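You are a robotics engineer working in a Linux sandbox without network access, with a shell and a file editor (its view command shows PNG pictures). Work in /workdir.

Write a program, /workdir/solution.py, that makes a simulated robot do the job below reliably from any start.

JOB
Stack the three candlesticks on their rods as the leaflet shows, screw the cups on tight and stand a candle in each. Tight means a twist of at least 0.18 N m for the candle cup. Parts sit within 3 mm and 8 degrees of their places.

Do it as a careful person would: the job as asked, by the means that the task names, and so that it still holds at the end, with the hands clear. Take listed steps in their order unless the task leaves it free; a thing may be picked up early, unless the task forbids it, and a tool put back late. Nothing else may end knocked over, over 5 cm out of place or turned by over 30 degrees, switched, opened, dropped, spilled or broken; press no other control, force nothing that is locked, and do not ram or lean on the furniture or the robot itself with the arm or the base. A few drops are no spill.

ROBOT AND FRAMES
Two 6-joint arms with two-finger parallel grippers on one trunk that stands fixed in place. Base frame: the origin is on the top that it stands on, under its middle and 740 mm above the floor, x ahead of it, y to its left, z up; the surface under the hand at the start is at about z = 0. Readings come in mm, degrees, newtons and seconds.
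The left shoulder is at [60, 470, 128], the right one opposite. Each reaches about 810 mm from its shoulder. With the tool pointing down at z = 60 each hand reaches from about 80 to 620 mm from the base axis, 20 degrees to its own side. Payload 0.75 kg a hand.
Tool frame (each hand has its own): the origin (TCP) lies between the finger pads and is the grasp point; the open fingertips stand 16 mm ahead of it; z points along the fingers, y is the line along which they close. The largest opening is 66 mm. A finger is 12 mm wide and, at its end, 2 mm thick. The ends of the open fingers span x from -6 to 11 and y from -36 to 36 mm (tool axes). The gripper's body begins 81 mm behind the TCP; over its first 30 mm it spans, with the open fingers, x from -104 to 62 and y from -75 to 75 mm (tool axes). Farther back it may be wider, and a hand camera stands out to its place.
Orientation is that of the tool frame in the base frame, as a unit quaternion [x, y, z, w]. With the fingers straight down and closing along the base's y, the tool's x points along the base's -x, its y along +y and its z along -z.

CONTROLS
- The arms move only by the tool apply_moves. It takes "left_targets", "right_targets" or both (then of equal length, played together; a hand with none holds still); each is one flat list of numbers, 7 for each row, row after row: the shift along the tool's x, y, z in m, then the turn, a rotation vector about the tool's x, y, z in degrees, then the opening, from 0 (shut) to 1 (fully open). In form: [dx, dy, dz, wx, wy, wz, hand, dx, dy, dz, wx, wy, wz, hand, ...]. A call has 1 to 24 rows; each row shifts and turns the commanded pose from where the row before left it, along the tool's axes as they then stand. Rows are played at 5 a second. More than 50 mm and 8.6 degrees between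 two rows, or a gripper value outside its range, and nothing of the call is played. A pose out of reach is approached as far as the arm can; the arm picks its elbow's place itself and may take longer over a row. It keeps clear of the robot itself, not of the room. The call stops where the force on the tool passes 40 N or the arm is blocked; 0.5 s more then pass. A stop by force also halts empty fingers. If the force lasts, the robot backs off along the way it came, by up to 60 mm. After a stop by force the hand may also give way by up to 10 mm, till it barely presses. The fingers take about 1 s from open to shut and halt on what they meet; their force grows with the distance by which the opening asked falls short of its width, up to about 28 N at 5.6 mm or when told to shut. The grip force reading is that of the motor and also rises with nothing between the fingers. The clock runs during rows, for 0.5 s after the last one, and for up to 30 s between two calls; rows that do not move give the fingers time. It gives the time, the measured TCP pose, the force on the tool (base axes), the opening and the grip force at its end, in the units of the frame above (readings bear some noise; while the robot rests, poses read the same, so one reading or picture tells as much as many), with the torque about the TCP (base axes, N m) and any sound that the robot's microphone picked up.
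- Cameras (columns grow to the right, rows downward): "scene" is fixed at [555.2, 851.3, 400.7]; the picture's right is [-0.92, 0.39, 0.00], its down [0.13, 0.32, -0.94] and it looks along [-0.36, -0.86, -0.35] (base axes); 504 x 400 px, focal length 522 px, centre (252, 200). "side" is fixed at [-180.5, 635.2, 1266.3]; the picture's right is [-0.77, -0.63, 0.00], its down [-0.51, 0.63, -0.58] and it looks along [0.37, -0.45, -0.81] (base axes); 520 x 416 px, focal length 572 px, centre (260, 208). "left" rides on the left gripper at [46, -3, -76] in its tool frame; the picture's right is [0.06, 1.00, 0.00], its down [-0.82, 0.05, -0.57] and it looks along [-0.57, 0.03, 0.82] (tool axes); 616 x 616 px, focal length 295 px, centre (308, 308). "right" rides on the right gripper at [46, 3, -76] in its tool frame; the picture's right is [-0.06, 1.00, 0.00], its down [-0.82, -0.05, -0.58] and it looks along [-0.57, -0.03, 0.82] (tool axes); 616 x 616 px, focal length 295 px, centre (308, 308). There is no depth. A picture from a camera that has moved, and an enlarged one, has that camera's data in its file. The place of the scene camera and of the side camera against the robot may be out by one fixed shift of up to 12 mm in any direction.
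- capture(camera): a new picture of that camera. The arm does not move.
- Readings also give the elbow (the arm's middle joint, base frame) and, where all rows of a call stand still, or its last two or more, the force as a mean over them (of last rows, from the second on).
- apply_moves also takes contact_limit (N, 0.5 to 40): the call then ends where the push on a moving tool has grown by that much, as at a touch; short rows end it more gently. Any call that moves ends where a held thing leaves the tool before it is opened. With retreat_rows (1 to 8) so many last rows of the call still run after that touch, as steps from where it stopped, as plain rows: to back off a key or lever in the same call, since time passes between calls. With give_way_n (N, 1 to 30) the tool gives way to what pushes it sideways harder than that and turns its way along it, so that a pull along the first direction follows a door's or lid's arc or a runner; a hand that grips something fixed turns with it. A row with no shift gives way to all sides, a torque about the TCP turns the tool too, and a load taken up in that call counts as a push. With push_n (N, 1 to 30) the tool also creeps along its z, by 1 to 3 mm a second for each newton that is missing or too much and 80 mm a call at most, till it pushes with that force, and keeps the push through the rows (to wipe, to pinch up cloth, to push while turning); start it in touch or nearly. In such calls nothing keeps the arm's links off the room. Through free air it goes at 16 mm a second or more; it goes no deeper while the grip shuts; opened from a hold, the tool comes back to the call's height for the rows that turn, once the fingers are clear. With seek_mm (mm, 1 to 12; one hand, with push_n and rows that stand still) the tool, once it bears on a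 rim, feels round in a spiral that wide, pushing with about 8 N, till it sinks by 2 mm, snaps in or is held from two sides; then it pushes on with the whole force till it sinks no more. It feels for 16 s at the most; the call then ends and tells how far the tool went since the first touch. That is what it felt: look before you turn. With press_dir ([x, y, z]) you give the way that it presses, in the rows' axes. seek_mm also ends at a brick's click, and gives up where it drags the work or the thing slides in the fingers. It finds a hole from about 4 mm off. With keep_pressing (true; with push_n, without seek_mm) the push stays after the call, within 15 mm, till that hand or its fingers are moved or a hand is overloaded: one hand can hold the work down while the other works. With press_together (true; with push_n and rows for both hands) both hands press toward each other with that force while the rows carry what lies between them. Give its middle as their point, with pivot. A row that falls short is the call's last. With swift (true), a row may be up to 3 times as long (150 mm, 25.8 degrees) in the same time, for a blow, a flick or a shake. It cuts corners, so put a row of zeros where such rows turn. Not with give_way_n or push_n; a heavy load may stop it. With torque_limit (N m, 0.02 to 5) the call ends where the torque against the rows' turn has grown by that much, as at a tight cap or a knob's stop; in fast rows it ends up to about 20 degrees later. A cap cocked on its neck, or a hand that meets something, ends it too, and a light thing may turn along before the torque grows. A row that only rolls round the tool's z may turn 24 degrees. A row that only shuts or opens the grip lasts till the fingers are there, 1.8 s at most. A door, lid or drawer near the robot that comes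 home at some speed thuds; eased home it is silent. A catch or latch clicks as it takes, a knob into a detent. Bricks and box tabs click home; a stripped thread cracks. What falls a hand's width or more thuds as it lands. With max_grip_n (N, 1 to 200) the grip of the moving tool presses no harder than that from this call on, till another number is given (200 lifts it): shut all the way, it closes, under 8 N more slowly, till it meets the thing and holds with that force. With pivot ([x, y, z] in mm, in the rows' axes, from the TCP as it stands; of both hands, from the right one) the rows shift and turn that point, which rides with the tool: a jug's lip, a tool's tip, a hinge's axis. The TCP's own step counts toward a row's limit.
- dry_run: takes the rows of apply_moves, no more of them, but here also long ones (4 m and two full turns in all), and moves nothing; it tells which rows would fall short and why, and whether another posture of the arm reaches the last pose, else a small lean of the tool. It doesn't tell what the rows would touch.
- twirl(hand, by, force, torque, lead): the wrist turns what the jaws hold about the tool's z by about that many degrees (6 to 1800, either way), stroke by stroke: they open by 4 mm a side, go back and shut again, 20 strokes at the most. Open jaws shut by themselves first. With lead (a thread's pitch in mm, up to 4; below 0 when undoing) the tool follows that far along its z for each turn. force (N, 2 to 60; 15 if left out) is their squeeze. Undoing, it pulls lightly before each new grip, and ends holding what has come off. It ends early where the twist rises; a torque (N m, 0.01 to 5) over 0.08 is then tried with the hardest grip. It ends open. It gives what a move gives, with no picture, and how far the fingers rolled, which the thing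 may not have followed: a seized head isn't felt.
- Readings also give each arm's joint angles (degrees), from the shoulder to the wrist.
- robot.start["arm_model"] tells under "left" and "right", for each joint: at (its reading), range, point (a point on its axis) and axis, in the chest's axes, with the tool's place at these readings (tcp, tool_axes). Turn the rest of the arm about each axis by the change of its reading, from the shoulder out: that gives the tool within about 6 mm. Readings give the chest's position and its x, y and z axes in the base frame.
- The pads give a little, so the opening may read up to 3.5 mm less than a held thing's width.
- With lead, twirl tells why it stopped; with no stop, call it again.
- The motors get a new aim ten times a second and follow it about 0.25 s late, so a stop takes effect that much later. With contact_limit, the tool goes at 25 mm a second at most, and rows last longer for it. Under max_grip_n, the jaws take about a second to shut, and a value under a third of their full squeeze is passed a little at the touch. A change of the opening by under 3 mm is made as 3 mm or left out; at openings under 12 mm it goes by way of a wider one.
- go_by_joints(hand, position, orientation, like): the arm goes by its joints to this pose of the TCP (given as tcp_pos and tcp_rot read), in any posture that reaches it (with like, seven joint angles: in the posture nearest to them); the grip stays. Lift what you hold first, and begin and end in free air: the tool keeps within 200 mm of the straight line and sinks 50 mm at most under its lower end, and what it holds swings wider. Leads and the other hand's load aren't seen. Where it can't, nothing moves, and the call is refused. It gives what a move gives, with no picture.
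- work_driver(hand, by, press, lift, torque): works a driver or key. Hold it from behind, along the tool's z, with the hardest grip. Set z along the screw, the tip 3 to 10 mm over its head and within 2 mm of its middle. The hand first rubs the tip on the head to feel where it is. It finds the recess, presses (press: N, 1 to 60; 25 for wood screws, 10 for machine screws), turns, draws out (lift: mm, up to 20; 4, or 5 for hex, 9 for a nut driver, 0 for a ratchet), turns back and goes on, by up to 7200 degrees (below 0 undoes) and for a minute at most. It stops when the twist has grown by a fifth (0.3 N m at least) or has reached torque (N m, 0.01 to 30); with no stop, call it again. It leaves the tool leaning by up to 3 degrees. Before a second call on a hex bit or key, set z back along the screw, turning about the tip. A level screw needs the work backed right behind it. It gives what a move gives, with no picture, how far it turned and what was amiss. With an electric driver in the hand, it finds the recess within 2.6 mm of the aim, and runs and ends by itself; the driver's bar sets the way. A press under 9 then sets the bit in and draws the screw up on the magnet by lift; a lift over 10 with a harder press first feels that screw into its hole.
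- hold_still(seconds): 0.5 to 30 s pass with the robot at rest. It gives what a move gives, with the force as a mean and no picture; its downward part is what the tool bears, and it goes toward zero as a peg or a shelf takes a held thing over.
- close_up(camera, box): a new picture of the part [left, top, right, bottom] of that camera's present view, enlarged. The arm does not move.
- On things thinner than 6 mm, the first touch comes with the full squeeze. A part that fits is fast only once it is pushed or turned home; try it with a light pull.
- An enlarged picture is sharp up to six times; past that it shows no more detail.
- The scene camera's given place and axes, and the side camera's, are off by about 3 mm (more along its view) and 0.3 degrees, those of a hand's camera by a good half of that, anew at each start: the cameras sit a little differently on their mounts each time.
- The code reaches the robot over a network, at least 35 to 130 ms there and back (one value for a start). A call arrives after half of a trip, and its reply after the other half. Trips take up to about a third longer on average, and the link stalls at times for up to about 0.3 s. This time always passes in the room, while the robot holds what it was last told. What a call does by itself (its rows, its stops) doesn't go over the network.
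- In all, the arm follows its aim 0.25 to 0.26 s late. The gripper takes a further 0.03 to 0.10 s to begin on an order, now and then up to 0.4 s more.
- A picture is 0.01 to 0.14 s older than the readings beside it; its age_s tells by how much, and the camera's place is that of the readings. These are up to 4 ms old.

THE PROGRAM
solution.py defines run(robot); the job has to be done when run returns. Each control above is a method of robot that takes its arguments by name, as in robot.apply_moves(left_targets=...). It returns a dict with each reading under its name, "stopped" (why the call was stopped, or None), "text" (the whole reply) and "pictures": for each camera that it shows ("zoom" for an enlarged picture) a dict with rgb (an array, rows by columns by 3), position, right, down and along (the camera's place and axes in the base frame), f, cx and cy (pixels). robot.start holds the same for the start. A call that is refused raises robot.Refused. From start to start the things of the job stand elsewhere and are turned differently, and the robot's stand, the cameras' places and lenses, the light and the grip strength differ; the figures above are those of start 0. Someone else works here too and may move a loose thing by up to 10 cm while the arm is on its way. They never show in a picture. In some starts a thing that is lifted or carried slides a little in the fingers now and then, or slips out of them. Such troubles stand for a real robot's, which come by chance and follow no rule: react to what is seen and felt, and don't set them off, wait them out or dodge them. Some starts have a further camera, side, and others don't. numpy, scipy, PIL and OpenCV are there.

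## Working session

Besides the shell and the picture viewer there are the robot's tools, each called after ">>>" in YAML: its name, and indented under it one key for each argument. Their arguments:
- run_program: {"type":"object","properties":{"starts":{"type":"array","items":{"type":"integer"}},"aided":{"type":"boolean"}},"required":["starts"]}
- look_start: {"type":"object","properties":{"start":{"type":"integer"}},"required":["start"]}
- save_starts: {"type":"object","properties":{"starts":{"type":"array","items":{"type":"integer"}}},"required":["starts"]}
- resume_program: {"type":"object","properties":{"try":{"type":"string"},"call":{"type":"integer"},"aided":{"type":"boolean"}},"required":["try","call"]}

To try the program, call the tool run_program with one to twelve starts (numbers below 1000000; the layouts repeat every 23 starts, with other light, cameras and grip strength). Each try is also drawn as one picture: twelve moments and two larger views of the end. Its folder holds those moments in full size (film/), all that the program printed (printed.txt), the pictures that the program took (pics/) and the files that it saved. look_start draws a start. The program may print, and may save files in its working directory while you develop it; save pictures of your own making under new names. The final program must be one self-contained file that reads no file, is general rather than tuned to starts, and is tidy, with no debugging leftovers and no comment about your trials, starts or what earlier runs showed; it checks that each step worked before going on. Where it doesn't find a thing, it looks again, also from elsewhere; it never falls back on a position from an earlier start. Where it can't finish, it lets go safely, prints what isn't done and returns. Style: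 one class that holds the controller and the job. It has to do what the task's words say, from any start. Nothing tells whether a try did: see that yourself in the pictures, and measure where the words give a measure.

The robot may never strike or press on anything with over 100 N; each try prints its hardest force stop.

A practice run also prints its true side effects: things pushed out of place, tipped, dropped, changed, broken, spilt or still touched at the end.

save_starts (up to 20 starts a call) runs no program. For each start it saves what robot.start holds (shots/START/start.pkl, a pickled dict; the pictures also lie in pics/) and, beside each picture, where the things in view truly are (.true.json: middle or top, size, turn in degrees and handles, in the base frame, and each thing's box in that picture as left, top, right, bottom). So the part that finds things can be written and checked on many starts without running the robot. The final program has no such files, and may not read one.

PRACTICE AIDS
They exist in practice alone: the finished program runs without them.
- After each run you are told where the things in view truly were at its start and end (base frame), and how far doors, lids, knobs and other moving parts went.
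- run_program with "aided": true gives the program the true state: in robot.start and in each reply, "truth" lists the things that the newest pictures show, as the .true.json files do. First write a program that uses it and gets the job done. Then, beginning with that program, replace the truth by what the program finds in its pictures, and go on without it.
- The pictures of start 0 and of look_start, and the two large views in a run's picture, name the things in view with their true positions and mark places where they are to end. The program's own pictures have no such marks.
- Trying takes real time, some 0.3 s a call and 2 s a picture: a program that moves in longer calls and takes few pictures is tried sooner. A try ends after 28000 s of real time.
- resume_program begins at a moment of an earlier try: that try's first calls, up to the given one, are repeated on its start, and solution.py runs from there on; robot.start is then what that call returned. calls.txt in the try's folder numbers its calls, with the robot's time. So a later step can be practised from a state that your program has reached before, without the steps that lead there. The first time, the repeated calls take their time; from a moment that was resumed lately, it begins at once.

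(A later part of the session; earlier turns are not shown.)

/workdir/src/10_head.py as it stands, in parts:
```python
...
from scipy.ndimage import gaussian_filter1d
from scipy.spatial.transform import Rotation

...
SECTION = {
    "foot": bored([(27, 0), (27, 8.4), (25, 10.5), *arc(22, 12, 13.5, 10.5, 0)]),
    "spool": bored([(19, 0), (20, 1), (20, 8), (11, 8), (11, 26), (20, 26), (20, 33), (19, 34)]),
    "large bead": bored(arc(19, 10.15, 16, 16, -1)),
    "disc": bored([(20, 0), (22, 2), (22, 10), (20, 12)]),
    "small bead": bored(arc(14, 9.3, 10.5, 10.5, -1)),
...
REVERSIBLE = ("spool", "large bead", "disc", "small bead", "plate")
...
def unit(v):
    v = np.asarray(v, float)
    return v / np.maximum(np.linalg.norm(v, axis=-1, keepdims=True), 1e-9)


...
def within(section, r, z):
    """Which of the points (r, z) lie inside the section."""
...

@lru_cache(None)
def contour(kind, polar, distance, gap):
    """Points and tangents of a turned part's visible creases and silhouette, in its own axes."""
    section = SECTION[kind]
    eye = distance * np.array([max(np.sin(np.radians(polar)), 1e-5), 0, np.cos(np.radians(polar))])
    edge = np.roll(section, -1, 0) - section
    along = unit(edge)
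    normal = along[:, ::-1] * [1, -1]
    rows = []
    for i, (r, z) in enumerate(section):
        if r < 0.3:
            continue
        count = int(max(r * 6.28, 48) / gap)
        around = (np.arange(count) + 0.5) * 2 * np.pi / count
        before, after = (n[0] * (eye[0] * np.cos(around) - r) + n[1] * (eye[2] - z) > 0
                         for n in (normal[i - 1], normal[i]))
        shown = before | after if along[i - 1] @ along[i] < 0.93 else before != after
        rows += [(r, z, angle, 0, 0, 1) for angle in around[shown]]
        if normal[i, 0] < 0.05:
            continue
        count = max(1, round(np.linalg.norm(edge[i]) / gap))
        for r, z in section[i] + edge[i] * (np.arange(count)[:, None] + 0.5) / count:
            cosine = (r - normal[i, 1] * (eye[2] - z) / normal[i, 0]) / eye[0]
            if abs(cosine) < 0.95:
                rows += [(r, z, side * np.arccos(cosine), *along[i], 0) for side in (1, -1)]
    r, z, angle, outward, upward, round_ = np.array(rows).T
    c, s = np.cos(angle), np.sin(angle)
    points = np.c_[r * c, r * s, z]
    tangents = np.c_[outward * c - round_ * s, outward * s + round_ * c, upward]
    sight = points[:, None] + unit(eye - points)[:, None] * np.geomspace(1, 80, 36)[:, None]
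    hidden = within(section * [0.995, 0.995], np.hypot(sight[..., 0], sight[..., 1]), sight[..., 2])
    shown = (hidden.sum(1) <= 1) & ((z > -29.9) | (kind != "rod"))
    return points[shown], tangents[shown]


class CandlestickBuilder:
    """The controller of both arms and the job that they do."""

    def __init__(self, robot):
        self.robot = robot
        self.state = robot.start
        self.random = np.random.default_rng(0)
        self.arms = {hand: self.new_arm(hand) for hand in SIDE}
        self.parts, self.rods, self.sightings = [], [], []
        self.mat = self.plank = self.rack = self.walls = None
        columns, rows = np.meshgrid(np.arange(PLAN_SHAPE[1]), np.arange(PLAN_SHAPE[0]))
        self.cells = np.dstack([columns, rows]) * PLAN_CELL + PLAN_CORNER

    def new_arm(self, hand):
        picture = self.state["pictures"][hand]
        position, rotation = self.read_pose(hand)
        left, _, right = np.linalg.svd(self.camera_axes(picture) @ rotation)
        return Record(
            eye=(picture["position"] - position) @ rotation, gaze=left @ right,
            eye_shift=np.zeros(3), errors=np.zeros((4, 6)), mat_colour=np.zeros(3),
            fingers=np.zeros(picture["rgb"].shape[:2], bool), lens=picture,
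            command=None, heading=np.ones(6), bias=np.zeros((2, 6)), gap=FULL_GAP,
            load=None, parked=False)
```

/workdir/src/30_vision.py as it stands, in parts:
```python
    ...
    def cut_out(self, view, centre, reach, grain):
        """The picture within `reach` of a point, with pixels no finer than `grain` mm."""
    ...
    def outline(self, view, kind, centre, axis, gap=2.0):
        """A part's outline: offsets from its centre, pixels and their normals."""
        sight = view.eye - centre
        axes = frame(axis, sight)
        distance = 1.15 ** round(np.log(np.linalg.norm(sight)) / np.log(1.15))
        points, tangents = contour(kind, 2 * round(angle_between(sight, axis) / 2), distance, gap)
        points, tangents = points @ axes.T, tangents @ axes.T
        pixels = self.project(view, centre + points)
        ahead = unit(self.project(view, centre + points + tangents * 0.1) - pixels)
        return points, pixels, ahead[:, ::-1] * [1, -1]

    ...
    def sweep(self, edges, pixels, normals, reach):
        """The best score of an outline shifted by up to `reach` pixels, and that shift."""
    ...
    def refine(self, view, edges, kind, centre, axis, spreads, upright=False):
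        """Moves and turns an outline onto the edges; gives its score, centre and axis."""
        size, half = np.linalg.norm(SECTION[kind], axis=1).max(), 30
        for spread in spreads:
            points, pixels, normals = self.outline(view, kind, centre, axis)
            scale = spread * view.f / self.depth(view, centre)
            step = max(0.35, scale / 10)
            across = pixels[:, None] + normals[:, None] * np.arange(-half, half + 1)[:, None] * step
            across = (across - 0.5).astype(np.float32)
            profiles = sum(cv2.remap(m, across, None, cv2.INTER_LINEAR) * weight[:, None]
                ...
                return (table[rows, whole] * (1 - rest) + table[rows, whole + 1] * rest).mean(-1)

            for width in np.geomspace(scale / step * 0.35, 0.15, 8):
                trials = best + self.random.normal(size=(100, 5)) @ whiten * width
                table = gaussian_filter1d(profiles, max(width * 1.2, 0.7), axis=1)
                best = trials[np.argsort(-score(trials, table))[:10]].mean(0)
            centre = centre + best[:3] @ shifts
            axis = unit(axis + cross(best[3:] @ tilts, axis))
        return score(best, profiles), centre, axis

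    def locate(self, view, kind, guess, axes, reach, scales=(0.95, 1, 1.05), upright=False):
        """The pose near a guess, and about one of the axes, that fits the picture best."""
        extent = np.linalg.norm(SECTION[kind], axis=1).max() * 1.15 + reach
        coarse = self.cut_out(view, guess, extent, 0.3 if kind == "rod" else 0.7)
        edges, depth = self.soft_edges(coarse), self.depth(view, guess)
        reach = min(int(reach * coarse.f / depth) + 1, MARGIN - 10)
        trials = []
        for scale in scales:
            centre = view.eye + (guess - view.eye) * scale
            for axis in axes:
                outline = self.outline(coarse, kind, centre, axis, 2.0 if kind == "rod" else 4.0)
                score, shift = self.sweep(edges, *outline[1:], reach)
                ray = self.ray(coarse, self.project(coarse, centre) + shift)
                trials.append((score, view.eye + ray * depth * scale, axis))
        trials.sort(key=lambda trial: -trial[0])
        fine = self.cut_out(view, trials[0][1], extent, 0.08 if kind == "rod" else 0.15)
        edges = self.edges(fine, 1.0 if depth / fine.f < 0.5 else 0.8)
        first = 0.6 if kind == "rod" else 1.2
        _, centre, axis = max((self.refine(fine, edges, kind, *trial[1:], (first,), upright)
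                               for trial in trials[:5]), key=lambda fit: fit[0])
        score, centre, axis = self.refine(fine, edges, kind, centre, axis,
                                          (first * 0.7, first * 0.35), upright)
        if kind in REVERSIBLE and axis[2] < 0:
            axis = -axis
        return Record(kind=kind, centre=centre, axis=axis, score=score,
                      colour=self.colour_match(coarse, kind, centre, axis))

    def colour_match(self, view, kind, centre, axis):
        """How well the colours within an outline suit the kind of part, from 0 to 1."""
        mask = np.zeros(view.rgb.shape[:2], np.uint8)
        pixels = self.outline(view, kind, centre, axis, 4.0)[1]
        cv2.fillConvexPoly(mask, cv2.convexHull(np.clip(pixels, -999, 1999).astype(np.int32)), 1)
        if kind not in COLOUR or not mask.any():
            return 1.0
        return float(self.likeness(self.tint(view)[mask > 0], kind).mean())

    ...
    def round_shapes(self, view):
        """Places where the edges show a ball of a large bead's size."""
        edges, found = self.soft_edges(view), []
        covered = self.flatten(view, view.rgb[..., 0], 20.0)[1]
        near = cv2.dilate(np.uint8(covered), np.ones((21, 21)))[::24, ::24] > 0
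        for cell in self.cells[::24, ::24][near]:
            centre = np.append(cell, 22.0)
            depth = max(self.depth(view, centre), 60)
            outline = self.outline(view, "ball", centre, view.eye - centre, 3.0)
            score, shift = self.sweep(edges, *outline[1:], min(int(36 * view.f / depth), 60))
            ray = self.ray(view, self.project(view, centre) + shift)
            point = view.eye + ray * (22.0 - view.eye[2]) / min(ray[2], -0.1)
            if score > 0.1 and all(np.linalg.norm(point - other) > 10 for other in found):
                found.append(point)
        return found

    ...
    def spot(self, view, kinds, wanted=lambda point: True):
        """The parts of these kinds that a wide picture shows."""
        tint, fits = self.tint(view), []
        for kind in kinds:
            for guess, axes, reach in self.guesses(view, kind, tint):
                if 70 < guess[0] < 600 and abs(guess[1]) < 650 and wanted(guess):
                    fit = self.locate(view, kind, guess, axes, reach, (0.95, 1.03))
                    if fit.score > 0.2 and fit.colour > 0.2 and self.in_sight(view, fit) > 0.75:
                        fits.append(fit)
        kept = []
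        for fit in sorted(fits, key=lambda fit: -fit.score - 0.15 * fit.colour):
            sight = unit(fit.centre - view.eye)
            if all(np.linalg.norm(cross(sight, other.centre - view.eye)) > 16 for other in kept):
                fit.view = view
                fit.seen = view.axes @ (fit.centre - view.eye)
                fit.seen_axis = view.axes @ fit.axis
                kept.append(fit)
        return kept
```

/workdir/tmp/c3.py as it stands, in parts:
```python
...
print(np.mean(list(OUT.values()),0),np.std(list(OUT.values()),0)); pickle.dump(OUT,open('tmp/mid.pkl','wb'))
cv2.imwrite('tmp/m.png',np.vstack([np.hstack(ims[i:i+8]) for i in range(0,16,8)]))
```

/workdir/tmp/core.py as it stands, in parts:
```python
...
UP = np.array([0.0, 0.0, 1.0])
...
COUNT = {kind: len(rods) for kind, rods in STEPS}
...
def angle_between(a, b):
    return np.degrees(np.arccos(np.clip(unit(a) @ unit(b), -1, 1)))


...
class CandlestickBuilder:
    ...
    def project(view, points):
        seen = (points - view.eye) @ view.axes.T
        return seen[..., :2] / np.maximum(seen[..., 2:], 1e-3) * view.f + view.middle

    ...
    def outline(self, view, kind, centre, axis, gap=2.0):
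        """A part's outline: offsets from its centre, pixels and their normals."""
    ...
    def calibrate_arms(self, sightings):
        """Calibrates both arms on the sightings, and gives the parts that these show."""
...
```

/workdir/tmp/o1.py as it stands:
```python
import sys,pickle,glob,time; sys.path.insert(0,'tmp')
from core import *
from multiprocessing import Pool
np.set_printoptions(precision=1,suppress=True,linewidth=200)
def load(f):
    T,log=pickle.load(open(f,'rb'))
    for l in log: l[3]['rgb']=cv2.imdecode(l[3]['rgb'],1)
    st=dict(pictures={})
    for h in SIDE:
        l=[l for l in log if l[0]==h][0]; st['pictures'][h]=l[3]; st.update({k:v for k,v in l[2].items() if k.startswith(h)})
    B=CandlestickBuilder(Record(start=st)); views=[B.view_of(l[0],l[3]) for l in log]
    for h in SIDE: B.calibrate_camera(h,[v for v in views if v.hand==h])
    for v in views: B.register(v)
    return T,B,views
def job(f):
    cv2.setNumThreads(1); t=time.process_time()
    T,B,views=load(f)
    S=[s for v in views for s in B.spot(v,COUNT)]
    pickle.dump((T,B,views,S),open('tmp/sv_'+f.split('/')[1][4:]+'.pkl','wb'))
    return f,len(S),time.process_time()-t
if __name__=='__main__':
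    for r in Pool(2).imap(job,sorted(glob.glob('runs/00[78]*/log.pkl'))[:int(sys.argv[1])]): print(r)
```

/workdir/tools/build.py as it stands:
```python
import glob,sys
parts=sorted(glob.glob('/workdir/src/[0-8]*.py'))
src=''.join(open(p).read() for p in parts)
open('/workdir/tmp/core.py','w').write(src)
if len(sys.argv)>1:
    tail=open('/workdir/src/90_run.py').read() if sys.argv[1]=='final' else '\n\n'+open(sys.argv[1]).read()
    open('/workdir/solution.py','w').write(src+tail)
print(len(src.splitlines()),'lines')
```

```bash
cd /workdir; cat > tmp/o2.py <<'E'
import sys,pickle,glob,time; sys.path.insert(0,'tmp')
from core import *
np.set_printoptions(precision=1,suppress=True,linewidth=200)
KIND={'bell foot':'foot','large bead':'large bead','turned disc':'disc','drip plate':'plate','small bead':'small bead','turned spool':'spool','dinner candle':'candle'}
for f in sorted(glob.glob('tmp/sv_*.pkl')):
    if len(sys.argv)>2 and sys.argv[2] not in f: continue
    T,B,views,S=pickle.load(open(f,'rb')); t=time.process_time()
    G=B.calibrate_arms(S); print(f,len(S),round(time.process_time()-t,1))
    errs=[]
    for kind in COUNT:
        gs=[g for g in G if g.kind==kind]
        print('  ',kind,[(round(g.support,2),len(g.sightings)) for g in gs[:COUNT[kind]]],'|',[(round(g.support,2),len(g.sightings),g.centre.round().tolist()) for g in gs[COUNT[kind]:COUNT[kind]+2]])
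        for g in gs[:COUNT[kind]]:
            tt=[t for t in T if KIND.get(t['name'])==kind]
            t=min(tt,key=lambda t:np.linalg.norm(g.centre-t['centre'])) if tt else None
            ok=t and np.linalg.norm(g.centre-t['centre'])<25
            if ok: errs.append(g.centre-t['centre']+(g.axis*3 if kind=='candle' else 0))
            if sys.argv[1]=='v': print('       ',g.centre,round(angle_between(g.axis,UP)),errs[-1] if ok else '',t['tilt'] if ok else '',np.array([s.score*100 for s in g.sightings]).round(),np.array([s.colour*10 for s in g.sightings]).round())
    print('   matched',len(errs),'of',len([t for t in T if t['name'] in KIND]),np.mean(errs,0),np.std(errs,0))
E
sed -i 's/round(g.support,2)/round(float(g.support),2)/g' tmp/o2.py; export OMP_NUM_THREADS=1; python tmp/o2.py v start23
```

```text
tmp/sv_start23.pkl 287 1.4
   foot [(1.72, 11), (0.62, 5), (0.23, 2)] | [(0.15, 1, [326.0, 323.0, -3.0]), (0.05, 1, [315.0, -511.0, -0.0])]
        [227.8  33.7  20.1] 180 [ 1.8  2.7 -0.9] 0 [41. 35. 37. 42. 44. 37. 41. 35. 44. 40. 36.] [8. 8. 7. 8. 8. 7. 7. 7. 7. 8. 7.]
        [390.4 397.6  19.1] 19 [-4.6  7.6 -0.9] 19 [30. 38. 37. 33. 30.] [8. 8. 9. 8. 7.]
        [ 427.  -526.5    9.6] 13 [14.   3.5 -8.4] 13 [30. 38.] [8. 8.]
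   spool [(1.05, 4)] | [(0.44, 2, [396.0, -255.0, 11.0]), (0.43, 2, [391.0, -240.0, 13.0])]
        [ 385.3 -252.2   25. ] 0 [ 8.3  3.8 -1. ] 0 [44. 48. 45. 51.] [8. 9. 9. 9.]
   large bead [(0.76, 5), (0.33, 2), (0.26, 1)] | [(0.24, 2, [497.0, -29.0, -13.0]), (0.23, 2, [460.0, -12.0, 45.0])]
        [ 247.8 -302.3   13.6] 2 [  9.8  -0.3 -11.4] 0 [42. 41. 32. 42. 26.] [9. 8. 8. 8. 8.]
        [ 386.  -436.5   18. ] 86   [32. 42.] [8. 8.]
        [ 244.  -314.3   55.9] 84   [44.] [7.]
   disc [(1.62, 8), (0.95, 5), (0.92, 4)] | [(0.09, 1, [183.0, -53.0, 28.0])]
        [471.9 156.8  16.4] 1 [-1.1  7.8  1.4] 0 [45. 44. 50. 46. 50. 39. 38. 48.] [7. 7. 8. 8. 7. 7. 8. 6.]
        [169.7 -71.7  14.8] 21 [4.7 2.3 1.8] 24 [39. 41. 45. 47. 39.] [6. 7. 8. 8. 5.]
        [239.  365.5  17.1] 1 [-4.   2.5  2.1] 0 [43. 50. 49. 44.] [8. 8. 7. 8.]
   small bead [(1.89, 10)] | []
        [480.5 239.9  20.4] 1 [-2.5  7.9  0.4] 0 [40. 47. 48. 37. 45. 39. 39. 46. 46. 40.] [7. 8. 8. 7. 8. 9. 7. 8. 8. 6.]
   plate [(2.25, 7), (2.04, 7), (0.46, 2)] | [(0.28, 1, [338.0, 314.0, -12.0]), (0.14, 1, [325.0, 327.0, 3.0])]
        [323.8 311.7   7.2] 5 [-2.2  5.7 -6.8] 0 [59. 47. 61. 54. 56. 60. 42.] [9. 8. 9. 8. 8. 8. 7.]
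        [190.5 219.9   7.5] 2   [64. 52. 52. 57. 50. 49. 41.] [8. 8. 8. 8. 7. 8. 7.]
        [ 318.4 -508.5    5.8] 18 [14.4  0.5 -8.2] 0 [43. 51.] [8. 7.]
   cup [(1.94, 7), (1.63, 6), (1.37, 5)] | [(0.52, 1, [238.0, 339.0, 99.0]), (0.27, 1, [159.0, -115.0, 92.0])]
        [464.8 -83.7  26.9] 176   [53. 45. 52. 54. 57. 52. 51.] [5. 5. 7. 6. 6. 7. 7.]
        [ 461.2 -297.7   25.4] 3   [51. 54. 48. 53. 50. 52.] [6. 7. 8. 8. 6. 8.]
        [ 247.2 -372.6   23.5] 1   [47. 52. 53. 44. 51.] [8. 8. 8. 6. 7.]
   candle [(0.72, 7), (0.61, 3), (0.56, 6)] | [(0.25, 2, [532.0, -234.0, 31.0]), (0.23, 2, [555.0, -225.0, 2.0])]
        [ 495.9 -177.1   44.4] 0   [27. 30. 30. 32. 24. 31. 42.] [4. 4. 4. 5. 3. 5. 6.]
        [ 318.4 -403.6   50.3] 0 [9.4 3.4 1.3] 0 [33. 52. 34.] [6. 5. 4.]
        [ 521.4 -333.3   45.2] 1 [13.4  7.7 -3.8] 0 [30. 33. 31. 32. 32. 26.] [4. 4. 5. 4. 4. 4.]
   matched 13 of 15 [ 4.7  4.2 -2.7] [6.9 2.7 4.4]
```

```bash
cd /workdir; cat > tmp/o3.py <<'E'
import sys,pickle,glob,time; sys.path.insert(0,'tmp')
from core import *
np.set_printoptions(precision=1,suppress=True,linewidth=200)
def tile(B,s,view=None,size=200,text=''):
    v=view or s.view; u=B.project(v,s.centre); r=max(np.abs(B.outline(v,s.kind,s.centre,s.axis)[1]-u).max()*1.25,16); k=size/2/r
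    M=np.array([[k,0,size/2-k*(u[0]-.5)-.5],[0,k,size/2-k*(u[1]-.5)-.5]]); im=cv2.warpAffine(v.rgb,M,(size,size),flags=cv2.INTER_CUBIC)
    for p in (B.outline(v,s.kind,s.centre,s.axis)[1]-u)*k+size/2-.5: cv2.circle(im,tuple(int(x*16) for x in p),12,(0,80,255),-1,cv2.LINE_AA,4)
    cv2.putText(im,'%s %.2f %.1f z%.0f t%.0f'%(s.kind[:7],s.score,s.colour,s.centre[2],angle_between(s.axis,UP)),(2,12),0,.42,(255,0,255),1,cv2.LINE_AA)
    cv2.putText(im,text or '%.0f %.0f'%tuple(s.centre[:2]),(2,size-5),0,.42,(255,0,255),1,cv2.LINE_AA)
    return im
def sheet(ims,cols=9,f='tmp/m.png'):
    ims=ims+[0*ims[0]]*(-len(ims)%cols); cv2.imwrite(f,np.vstack([np.hstack(ims[i:i+cols]) for i in range(0,len(ims),cols)])[:,:,::-1])
if __name__=='__main__':
    T,B,views,S=pickle.load(open('tmp/sv_start%s.pkl'%sys.argv[1],'rb'))
    S=[s for s in S if s.kind in sys.argv[2].split(',')]; print(len(S))
    sheet([tile(B,s) for s in S[::max(1,len(S)//54)][:63]])
E
export OMP_NUM_THREADS=1; python tmp/o3.py 23 "plate,large bead,spool"
```

```text
124
```

View /workdir/tmp/m.png

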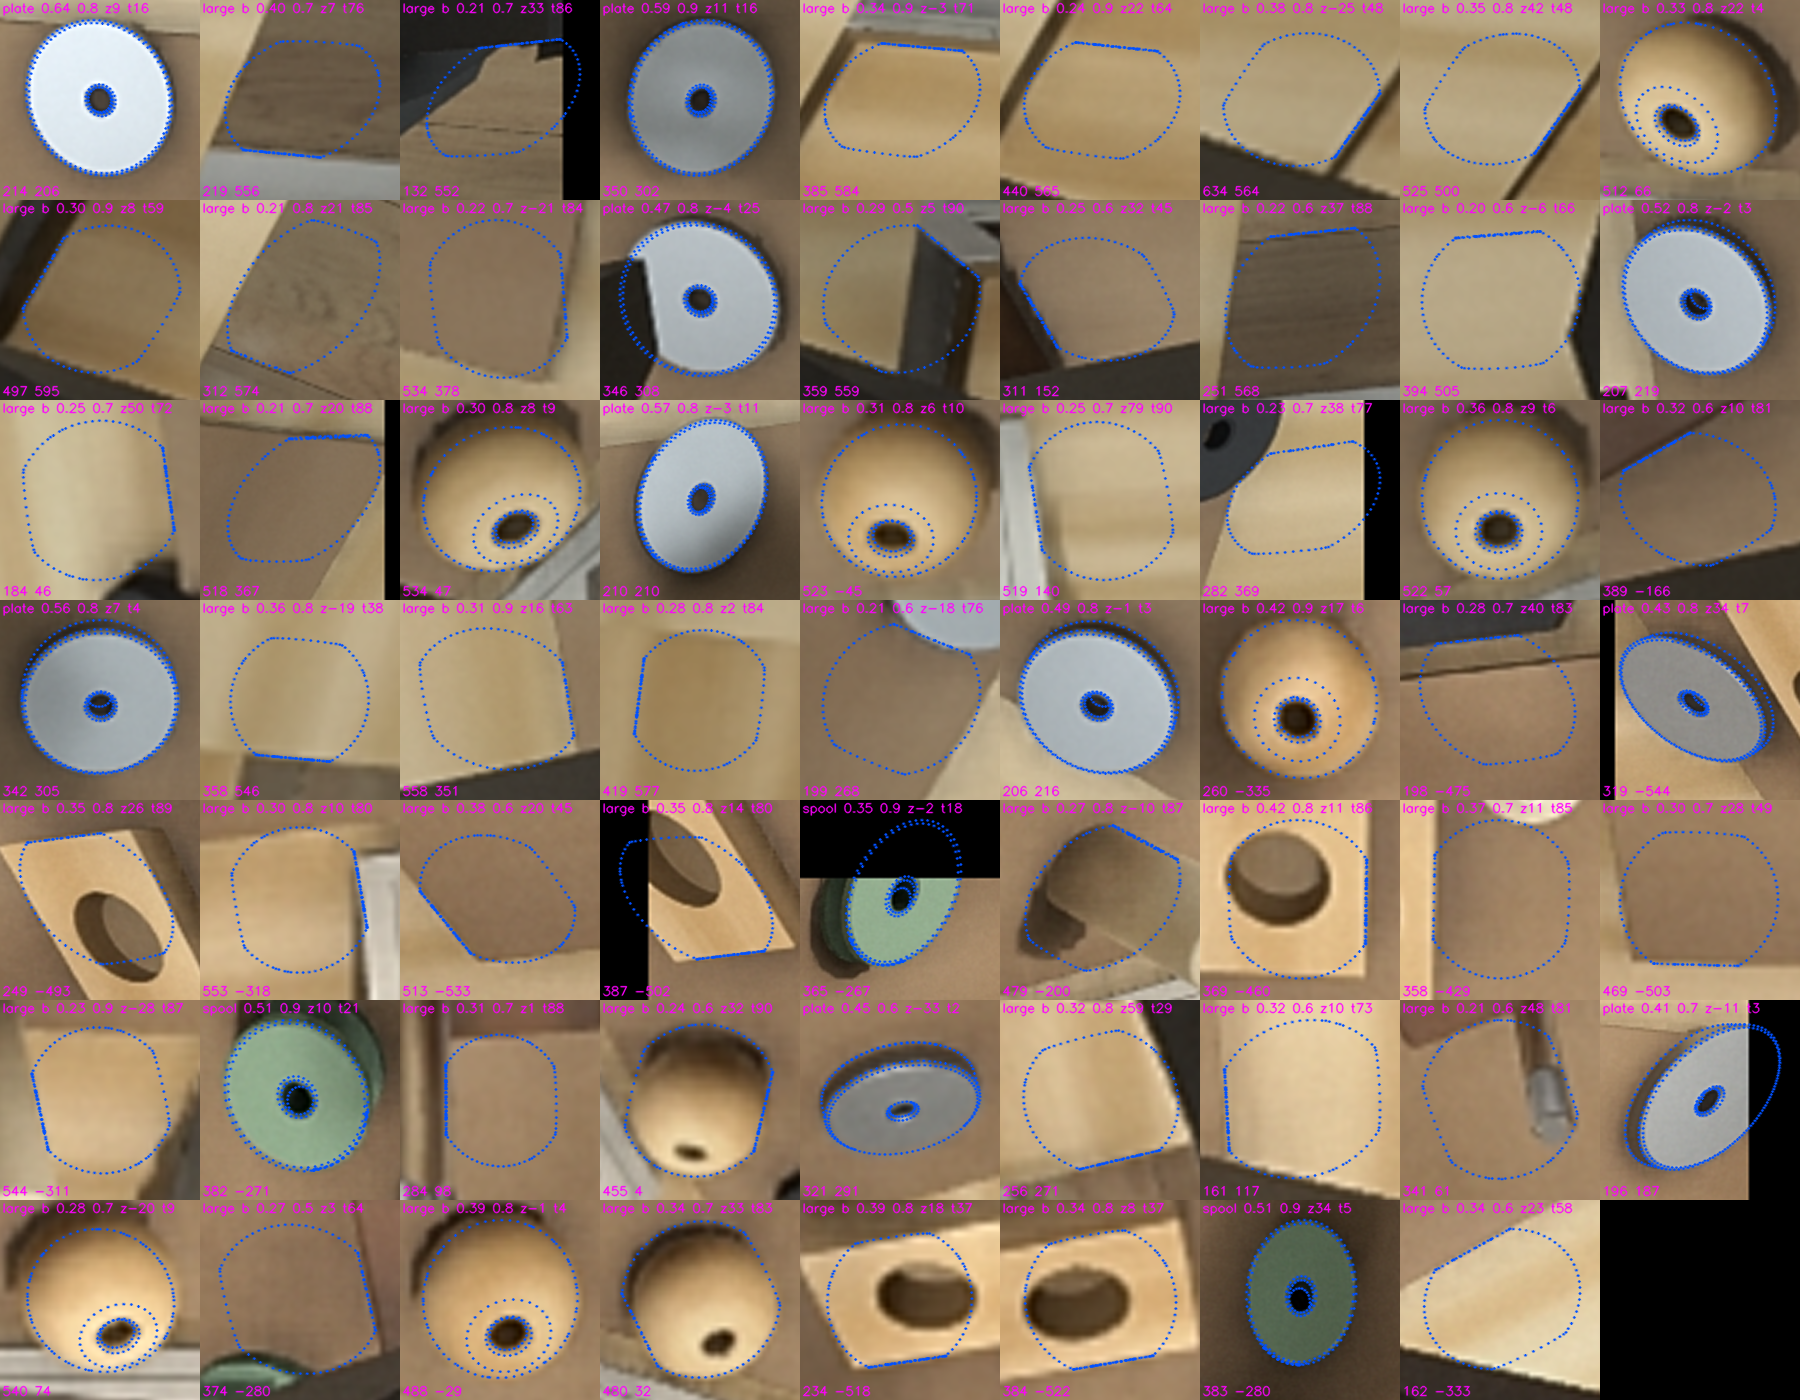

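```bash
cd /workdir; python - <<'E'
import re
p='src/10_head.py'; s=open(p).read()
a=s.index('@lru_cache(None)'); b=s.index('class CandlestickBuilder')
s=s[:a]+'''@lru_cache(None)
def contour(kind, polar, distance):
    """A turned part's visible creases and silhouette in its own axes: points, tangents and
    the length of picture line that they stand for, summed up."""
    section = SECTION[kind]
    eye = distance * np.array([max(np.sin(np.radians(polar)), 1e-5), 0, np.cos(np.radians(polar))])
    edge = np.roll(section, -1, 0) - section
    along = unit(edge)
    normal = along[:, ::-1] * [1, -1]
    gap, rows = 0.5 if kind == "rod" else 1.0, []
    for i, (r, z) in enumerate(section):
        if r < 0.3:
            continue
        count = int(r * 2 * np.pi / gap)
        around = (np.arange(count) + 0.5) * 2 * np.pi / count
        before, after = (n[0] * (eye[0] * np.cos(around) - r) + n[1] * (eye[2] - z) > 0
                         for n in (normal[i - 1], normal[i]))
        shown = before | after if along[i - 1] @ along[i] < 0.93 else before != after
        rows += [(r, z, angle, 0, 0, 1) for angle in around[shown]]
        if normal[i, 0] < 0.05:
            continue
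        count = max(1, round(np.linalg.norm(edge[i]) / gap))
        r, z = (section[i] + edge[i] * (np.arange(count)[:, None] + 0.5) / count).T
        cosine = (r - normal[i, 1] * (eye[2] - z) / normal[i, 0]) / eye[0]
        rows += [(r[k], z[k], side * np.arccos(cosine[k]), *along[i], 0)
                 for side in (1, -1) for k in np.nonzero(abs(cosine) < 0.95)[0]]
    r, z, angle, outward, upward, round_ = np.array(rows).T
    c, s = np.cos(angle), np.sin(angle)
    points = np.c_[r * c, r * s, z]
    tangents = np.c_[outward * c - round_ * s, outward * s + round_ * c, upward]
    rays = unit(eye - points)
    sight = points[:, None] + rays[:, None] * np.geomspace(1, 64, 24)[:, None]
    hidden = within(section, np.hypot(sight[..., 0], sight[..., 1]), sight[..., 2]).sum(1) > 1
    shown = ~hidden & ((z > -29.9) | (kind != "rod"))
    apart = squareform(pdist(rays[shown] * distance, "sqeuclidean")) / gap**2
    return points[shown], tangents[shown], np.cumsum(1.4 / np.exp(-apart / 0.6).sum(1))


'''+s[b:]
s=s.replace("from scipy.spatial.transform","from scipy.spatial.distance import pdist, squareform\nfrom scipy.spatial.transform")
open(p,'w').write(s)
p='src/30_vision.py'; s=open(p).read()
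s=s.replace('''        distance = 1.15 ** round(np.log(np.linalg.norm(sight)) / np.log(1.15))
        points, tangents = contour(kind, 2 * round(angle_between(sight, axis) / 2), distance, gap)
        points, tangents = points @ axes.T, tangents @ axes.T
''','''        distance = 1.25 ** round(np.log(np.linalg.norm(sight)) / np.log(1.25))
        points, tangents, length = contour(kind, 3 * round(angle_between(sight, axis) / 3), distance)
        taken = np.searchsorted(length, np.arange(gap / 2, length[-1], gap))
        points, tangents = points[taken] @ axes.T, tangents[taken] @ axes.T
''')
s=s.replace('''        return score(best, profiles), centre, axis
''','''        quality = score(best, profiles)
        return Record(kind=kind, centre=centre, axis=axis, score=quality,
                      evidence=(quality - 0.15) * len(points))
''').replace('"""Moves and turns an outline onto the edges; gives its score, centre and axis."""','"""Moves and turns an outline onto the edges."""')
a=s.index('                outline = self.outline(coarse, kind'); b=s.index('    def colour_match')
s=s[:a]+'''                _, pixels, normals = self.outline(coarse, kind, centre, axis, 3.5)
                score, shift = self.sweep(edges, pixels, normals, reach)
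                ray = self.ray(coarse, self.project(coarse, centre) + shift)
                trials.append((score * np.sqrt(len(pixels)), view.eye + ray * depth * scale, axis))
        trials.sort(key=lambda trial: -trial[0])
        fine = self.cut_out(view, trials[0][1], extent, 0.08 if kind == "rod" else 0.15)
        edges = self.edges(fine, 1.0 if depth / fine.f < 0.5 else 0.8)
        first = 0.6 if kind == "rod" else 1.2
        fit = max((self.refine(fine, edges, kind, *trial[1:], (first,), upright)
                   for trial in trials[:5]), key=lambda fit: fit.evidence)
        fit = self.refine(fine, edges, kind, fit.centre, fit.axis, (first * 0.7, first * 0.35), upright)
        if kind in REVERSIBLE and fit.axis[2] < 0:
            fit.axis = -fit.axis
        fit.colour = self.colour_match(coarse, kind, fit.centre, fit.axis)
        return fit

'''+s[b:]
s=s.replace("key=lambda fit: -fit.score - 0.15 * fit.colour)","key=lambda fit: -fit.evidence * fit.colour ** 0.5)")
s=s.replace("if score > 0.1 and all(","if score > 0.11 and all(")
open(p,'w').write(s)
E
python tools/build.py; export OMP_NUM_THREADS=1; time python tmp/o1.py 2;  python tmp/o2.py v start23; python tmp/o3.py 23 "plate,large bead,spool"
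```

```text
657 lines
('runs/007_start23/log.pkl', 261, 41.820517292)
('runs/007_start24/log.pkl', 237, 38.152382846)
tmp/sv_start23.pkl 261 1.3
   foot [(1.5, 11), (0.68, 6), (0.21, 2)] | [(0.06, 1, [444.0, -130.0, 107.0]), (0.05, 1, [565.0, 131.0, -25.0])]
        [227.4  34.6  22.7] 0 [1.4 3.6 1.7] 0 [37. 32. 35. 40. 40. 35. 38. 33. 41. 38. 34.] [8. 8. 7. 8. 8. 7. 7. 7. 7. 8. 7.]
        [389.9 398.6  18. ] 20 [-5.1  8.6 -2. ] 19 [28. 38. 35. 32. 29. 32.] [8. 8. 9. 8. 8. 7.]
        [ 427.5 -526.9   16.8] 13 [14.5  3.1 -1.2] 13 [27. 37.] [8. 8.]
   spool [(1.24, 5)] | [(0.28, 1, [393.0, -241.0, 16.0])]
        [ 385.1 -249.2   28.7] 1 [8.1 6.8 2.7] 0 [42. 47. 50. 40. 50.] [8. 8. 9. 9. 9.]
   large bead [(0.77, 5), (0.25, 3), (0.24, 2)] | [(0.22, 2, [233.0, -309.0, -3.0]), (0.19, 2, [462.0, -11.0, 44.0])]
        [ 247.6 -300.7   15.3] 2 [ 9.6  1.3 -9.7] 0 [38. 38. 36. 36. 37.] [9. 8. 8. 8. 8.]
        [478.5  59.9  51.1] 7   [31. 26. 29.] [7. 6. 7.]
        [479.    0.1  25.3] 2 [ 3.  10.1  0.3] 0 [35. 35.] [8. 8.]
   disc [(1.54, 8), (1.43, 7), (1.03, 6)] | [(0.16, 1, [166.0, -84.0, 34.0]), (0.09, 1, [182.0, -53.0, 26.0])]
        [471.6 158.   16.1] 1 [-1.4  9.   1.1] 0 [42. 45. 47. 45. 46. 40. 39. 46.] [7. 7. 8. 8. 7. 7. 8. 6.]
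        [238.1 366.8  18.4] 2 [-4.9  3.8  3.4] 0 [42. 40. 41. 42. 48. 45. 43.] [7. 8. 8. 8. 8. 7. 8.]
        [169.9 -70.1  16.1] 22 [4.9 3.9 3.1] 24 [39. 40. 30. 44. 47. 38.] [6. 7. 8. 8. 8. 6.]
   small bead [(1.71, 10)] | []
        [480.4 241.3  19.5] 1 [-2.6  9.3 -0.5] 0 [36. 44. 45. 36. 42. 39. 37. 42. 45. 43.] [7. 8. 8. 7. 8. 9. 7. 8. 8. 7.]
   plate [(2.34, 8), (2.03, 7), (0.46, 2)] | [(0.29, 1, [338.0, 315.0, -13.0]), (0.03, 1, [539.0, 39.0, 1.0])]
        [322.8 315.1   7.4] 4 [-3.2  9.1 -6.6] 0 [59. 62. 53. 54. 61. 47. 48. 45.] [9. 9. 8. 8. 8. 6. 7. 7.]
        [190.4 221.6   7.5] 1   [64. 49. 51. 56. 51. 50. 44.] [8. 8. 8. 8. 7. 8. 8.]
        [ 318.7 -508.1    8. ] 14 [14.7  0.9 -6. ] 0 [43. 51.] [8. 7.]
   cup [(1.57, 6), (1.46, 6), (1.38, 5)] | [(0.18, 1, [472.0, -95.0, 14.0]), (0.12, 1, [165.0, -89.0, -3.0])]
        [469.8 -80.2  19.5] 1   [39. 55. 54. 46. 52. 53.] [6. 7. 7. 7. 8. 7.]
        [ 466.1 -297.    20.1] 1   [41. 45. 48. 54. 47. 54.] [6. 7. 8. 8. 6. 8.]
        [ 247.2 -375.3   24.6] 1   [49. 54. 51. 42. 53.] [8. 8. 7. 7. 7.]
   candle [(0.98, 8), (0.66, 5), (0.63, 3)] | [(0.4, 3, [568.0, -177.0, 29.0]), (0.32, 2, [539.0, -148.0, 26.0])]
        [ 496.8 -175.7   45.6] 1   [31. 32. 32. 35. 39. 35. 30. 40.] [4. 4. 4. 5. 4. 5. 6. 6.]
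        [ 521.7 -332.7   47.5] 0 [13.7  8.3 -1.5] 0 [35. 39. 37. 36. 37.] [4. 4. 5. 5. 4.]
        [ 319.3 -403.1   50.1] 0 [10.3  3.9  1.1] 0 [36. 50. 37.] [6. 6. 4.]
   matched 14 of 15 [ 4.5  5.8 -1. ] [7.1 3.1 3.8]
88
real	0m42.631s
user	1m20.162s
sys	0m0.316s
```

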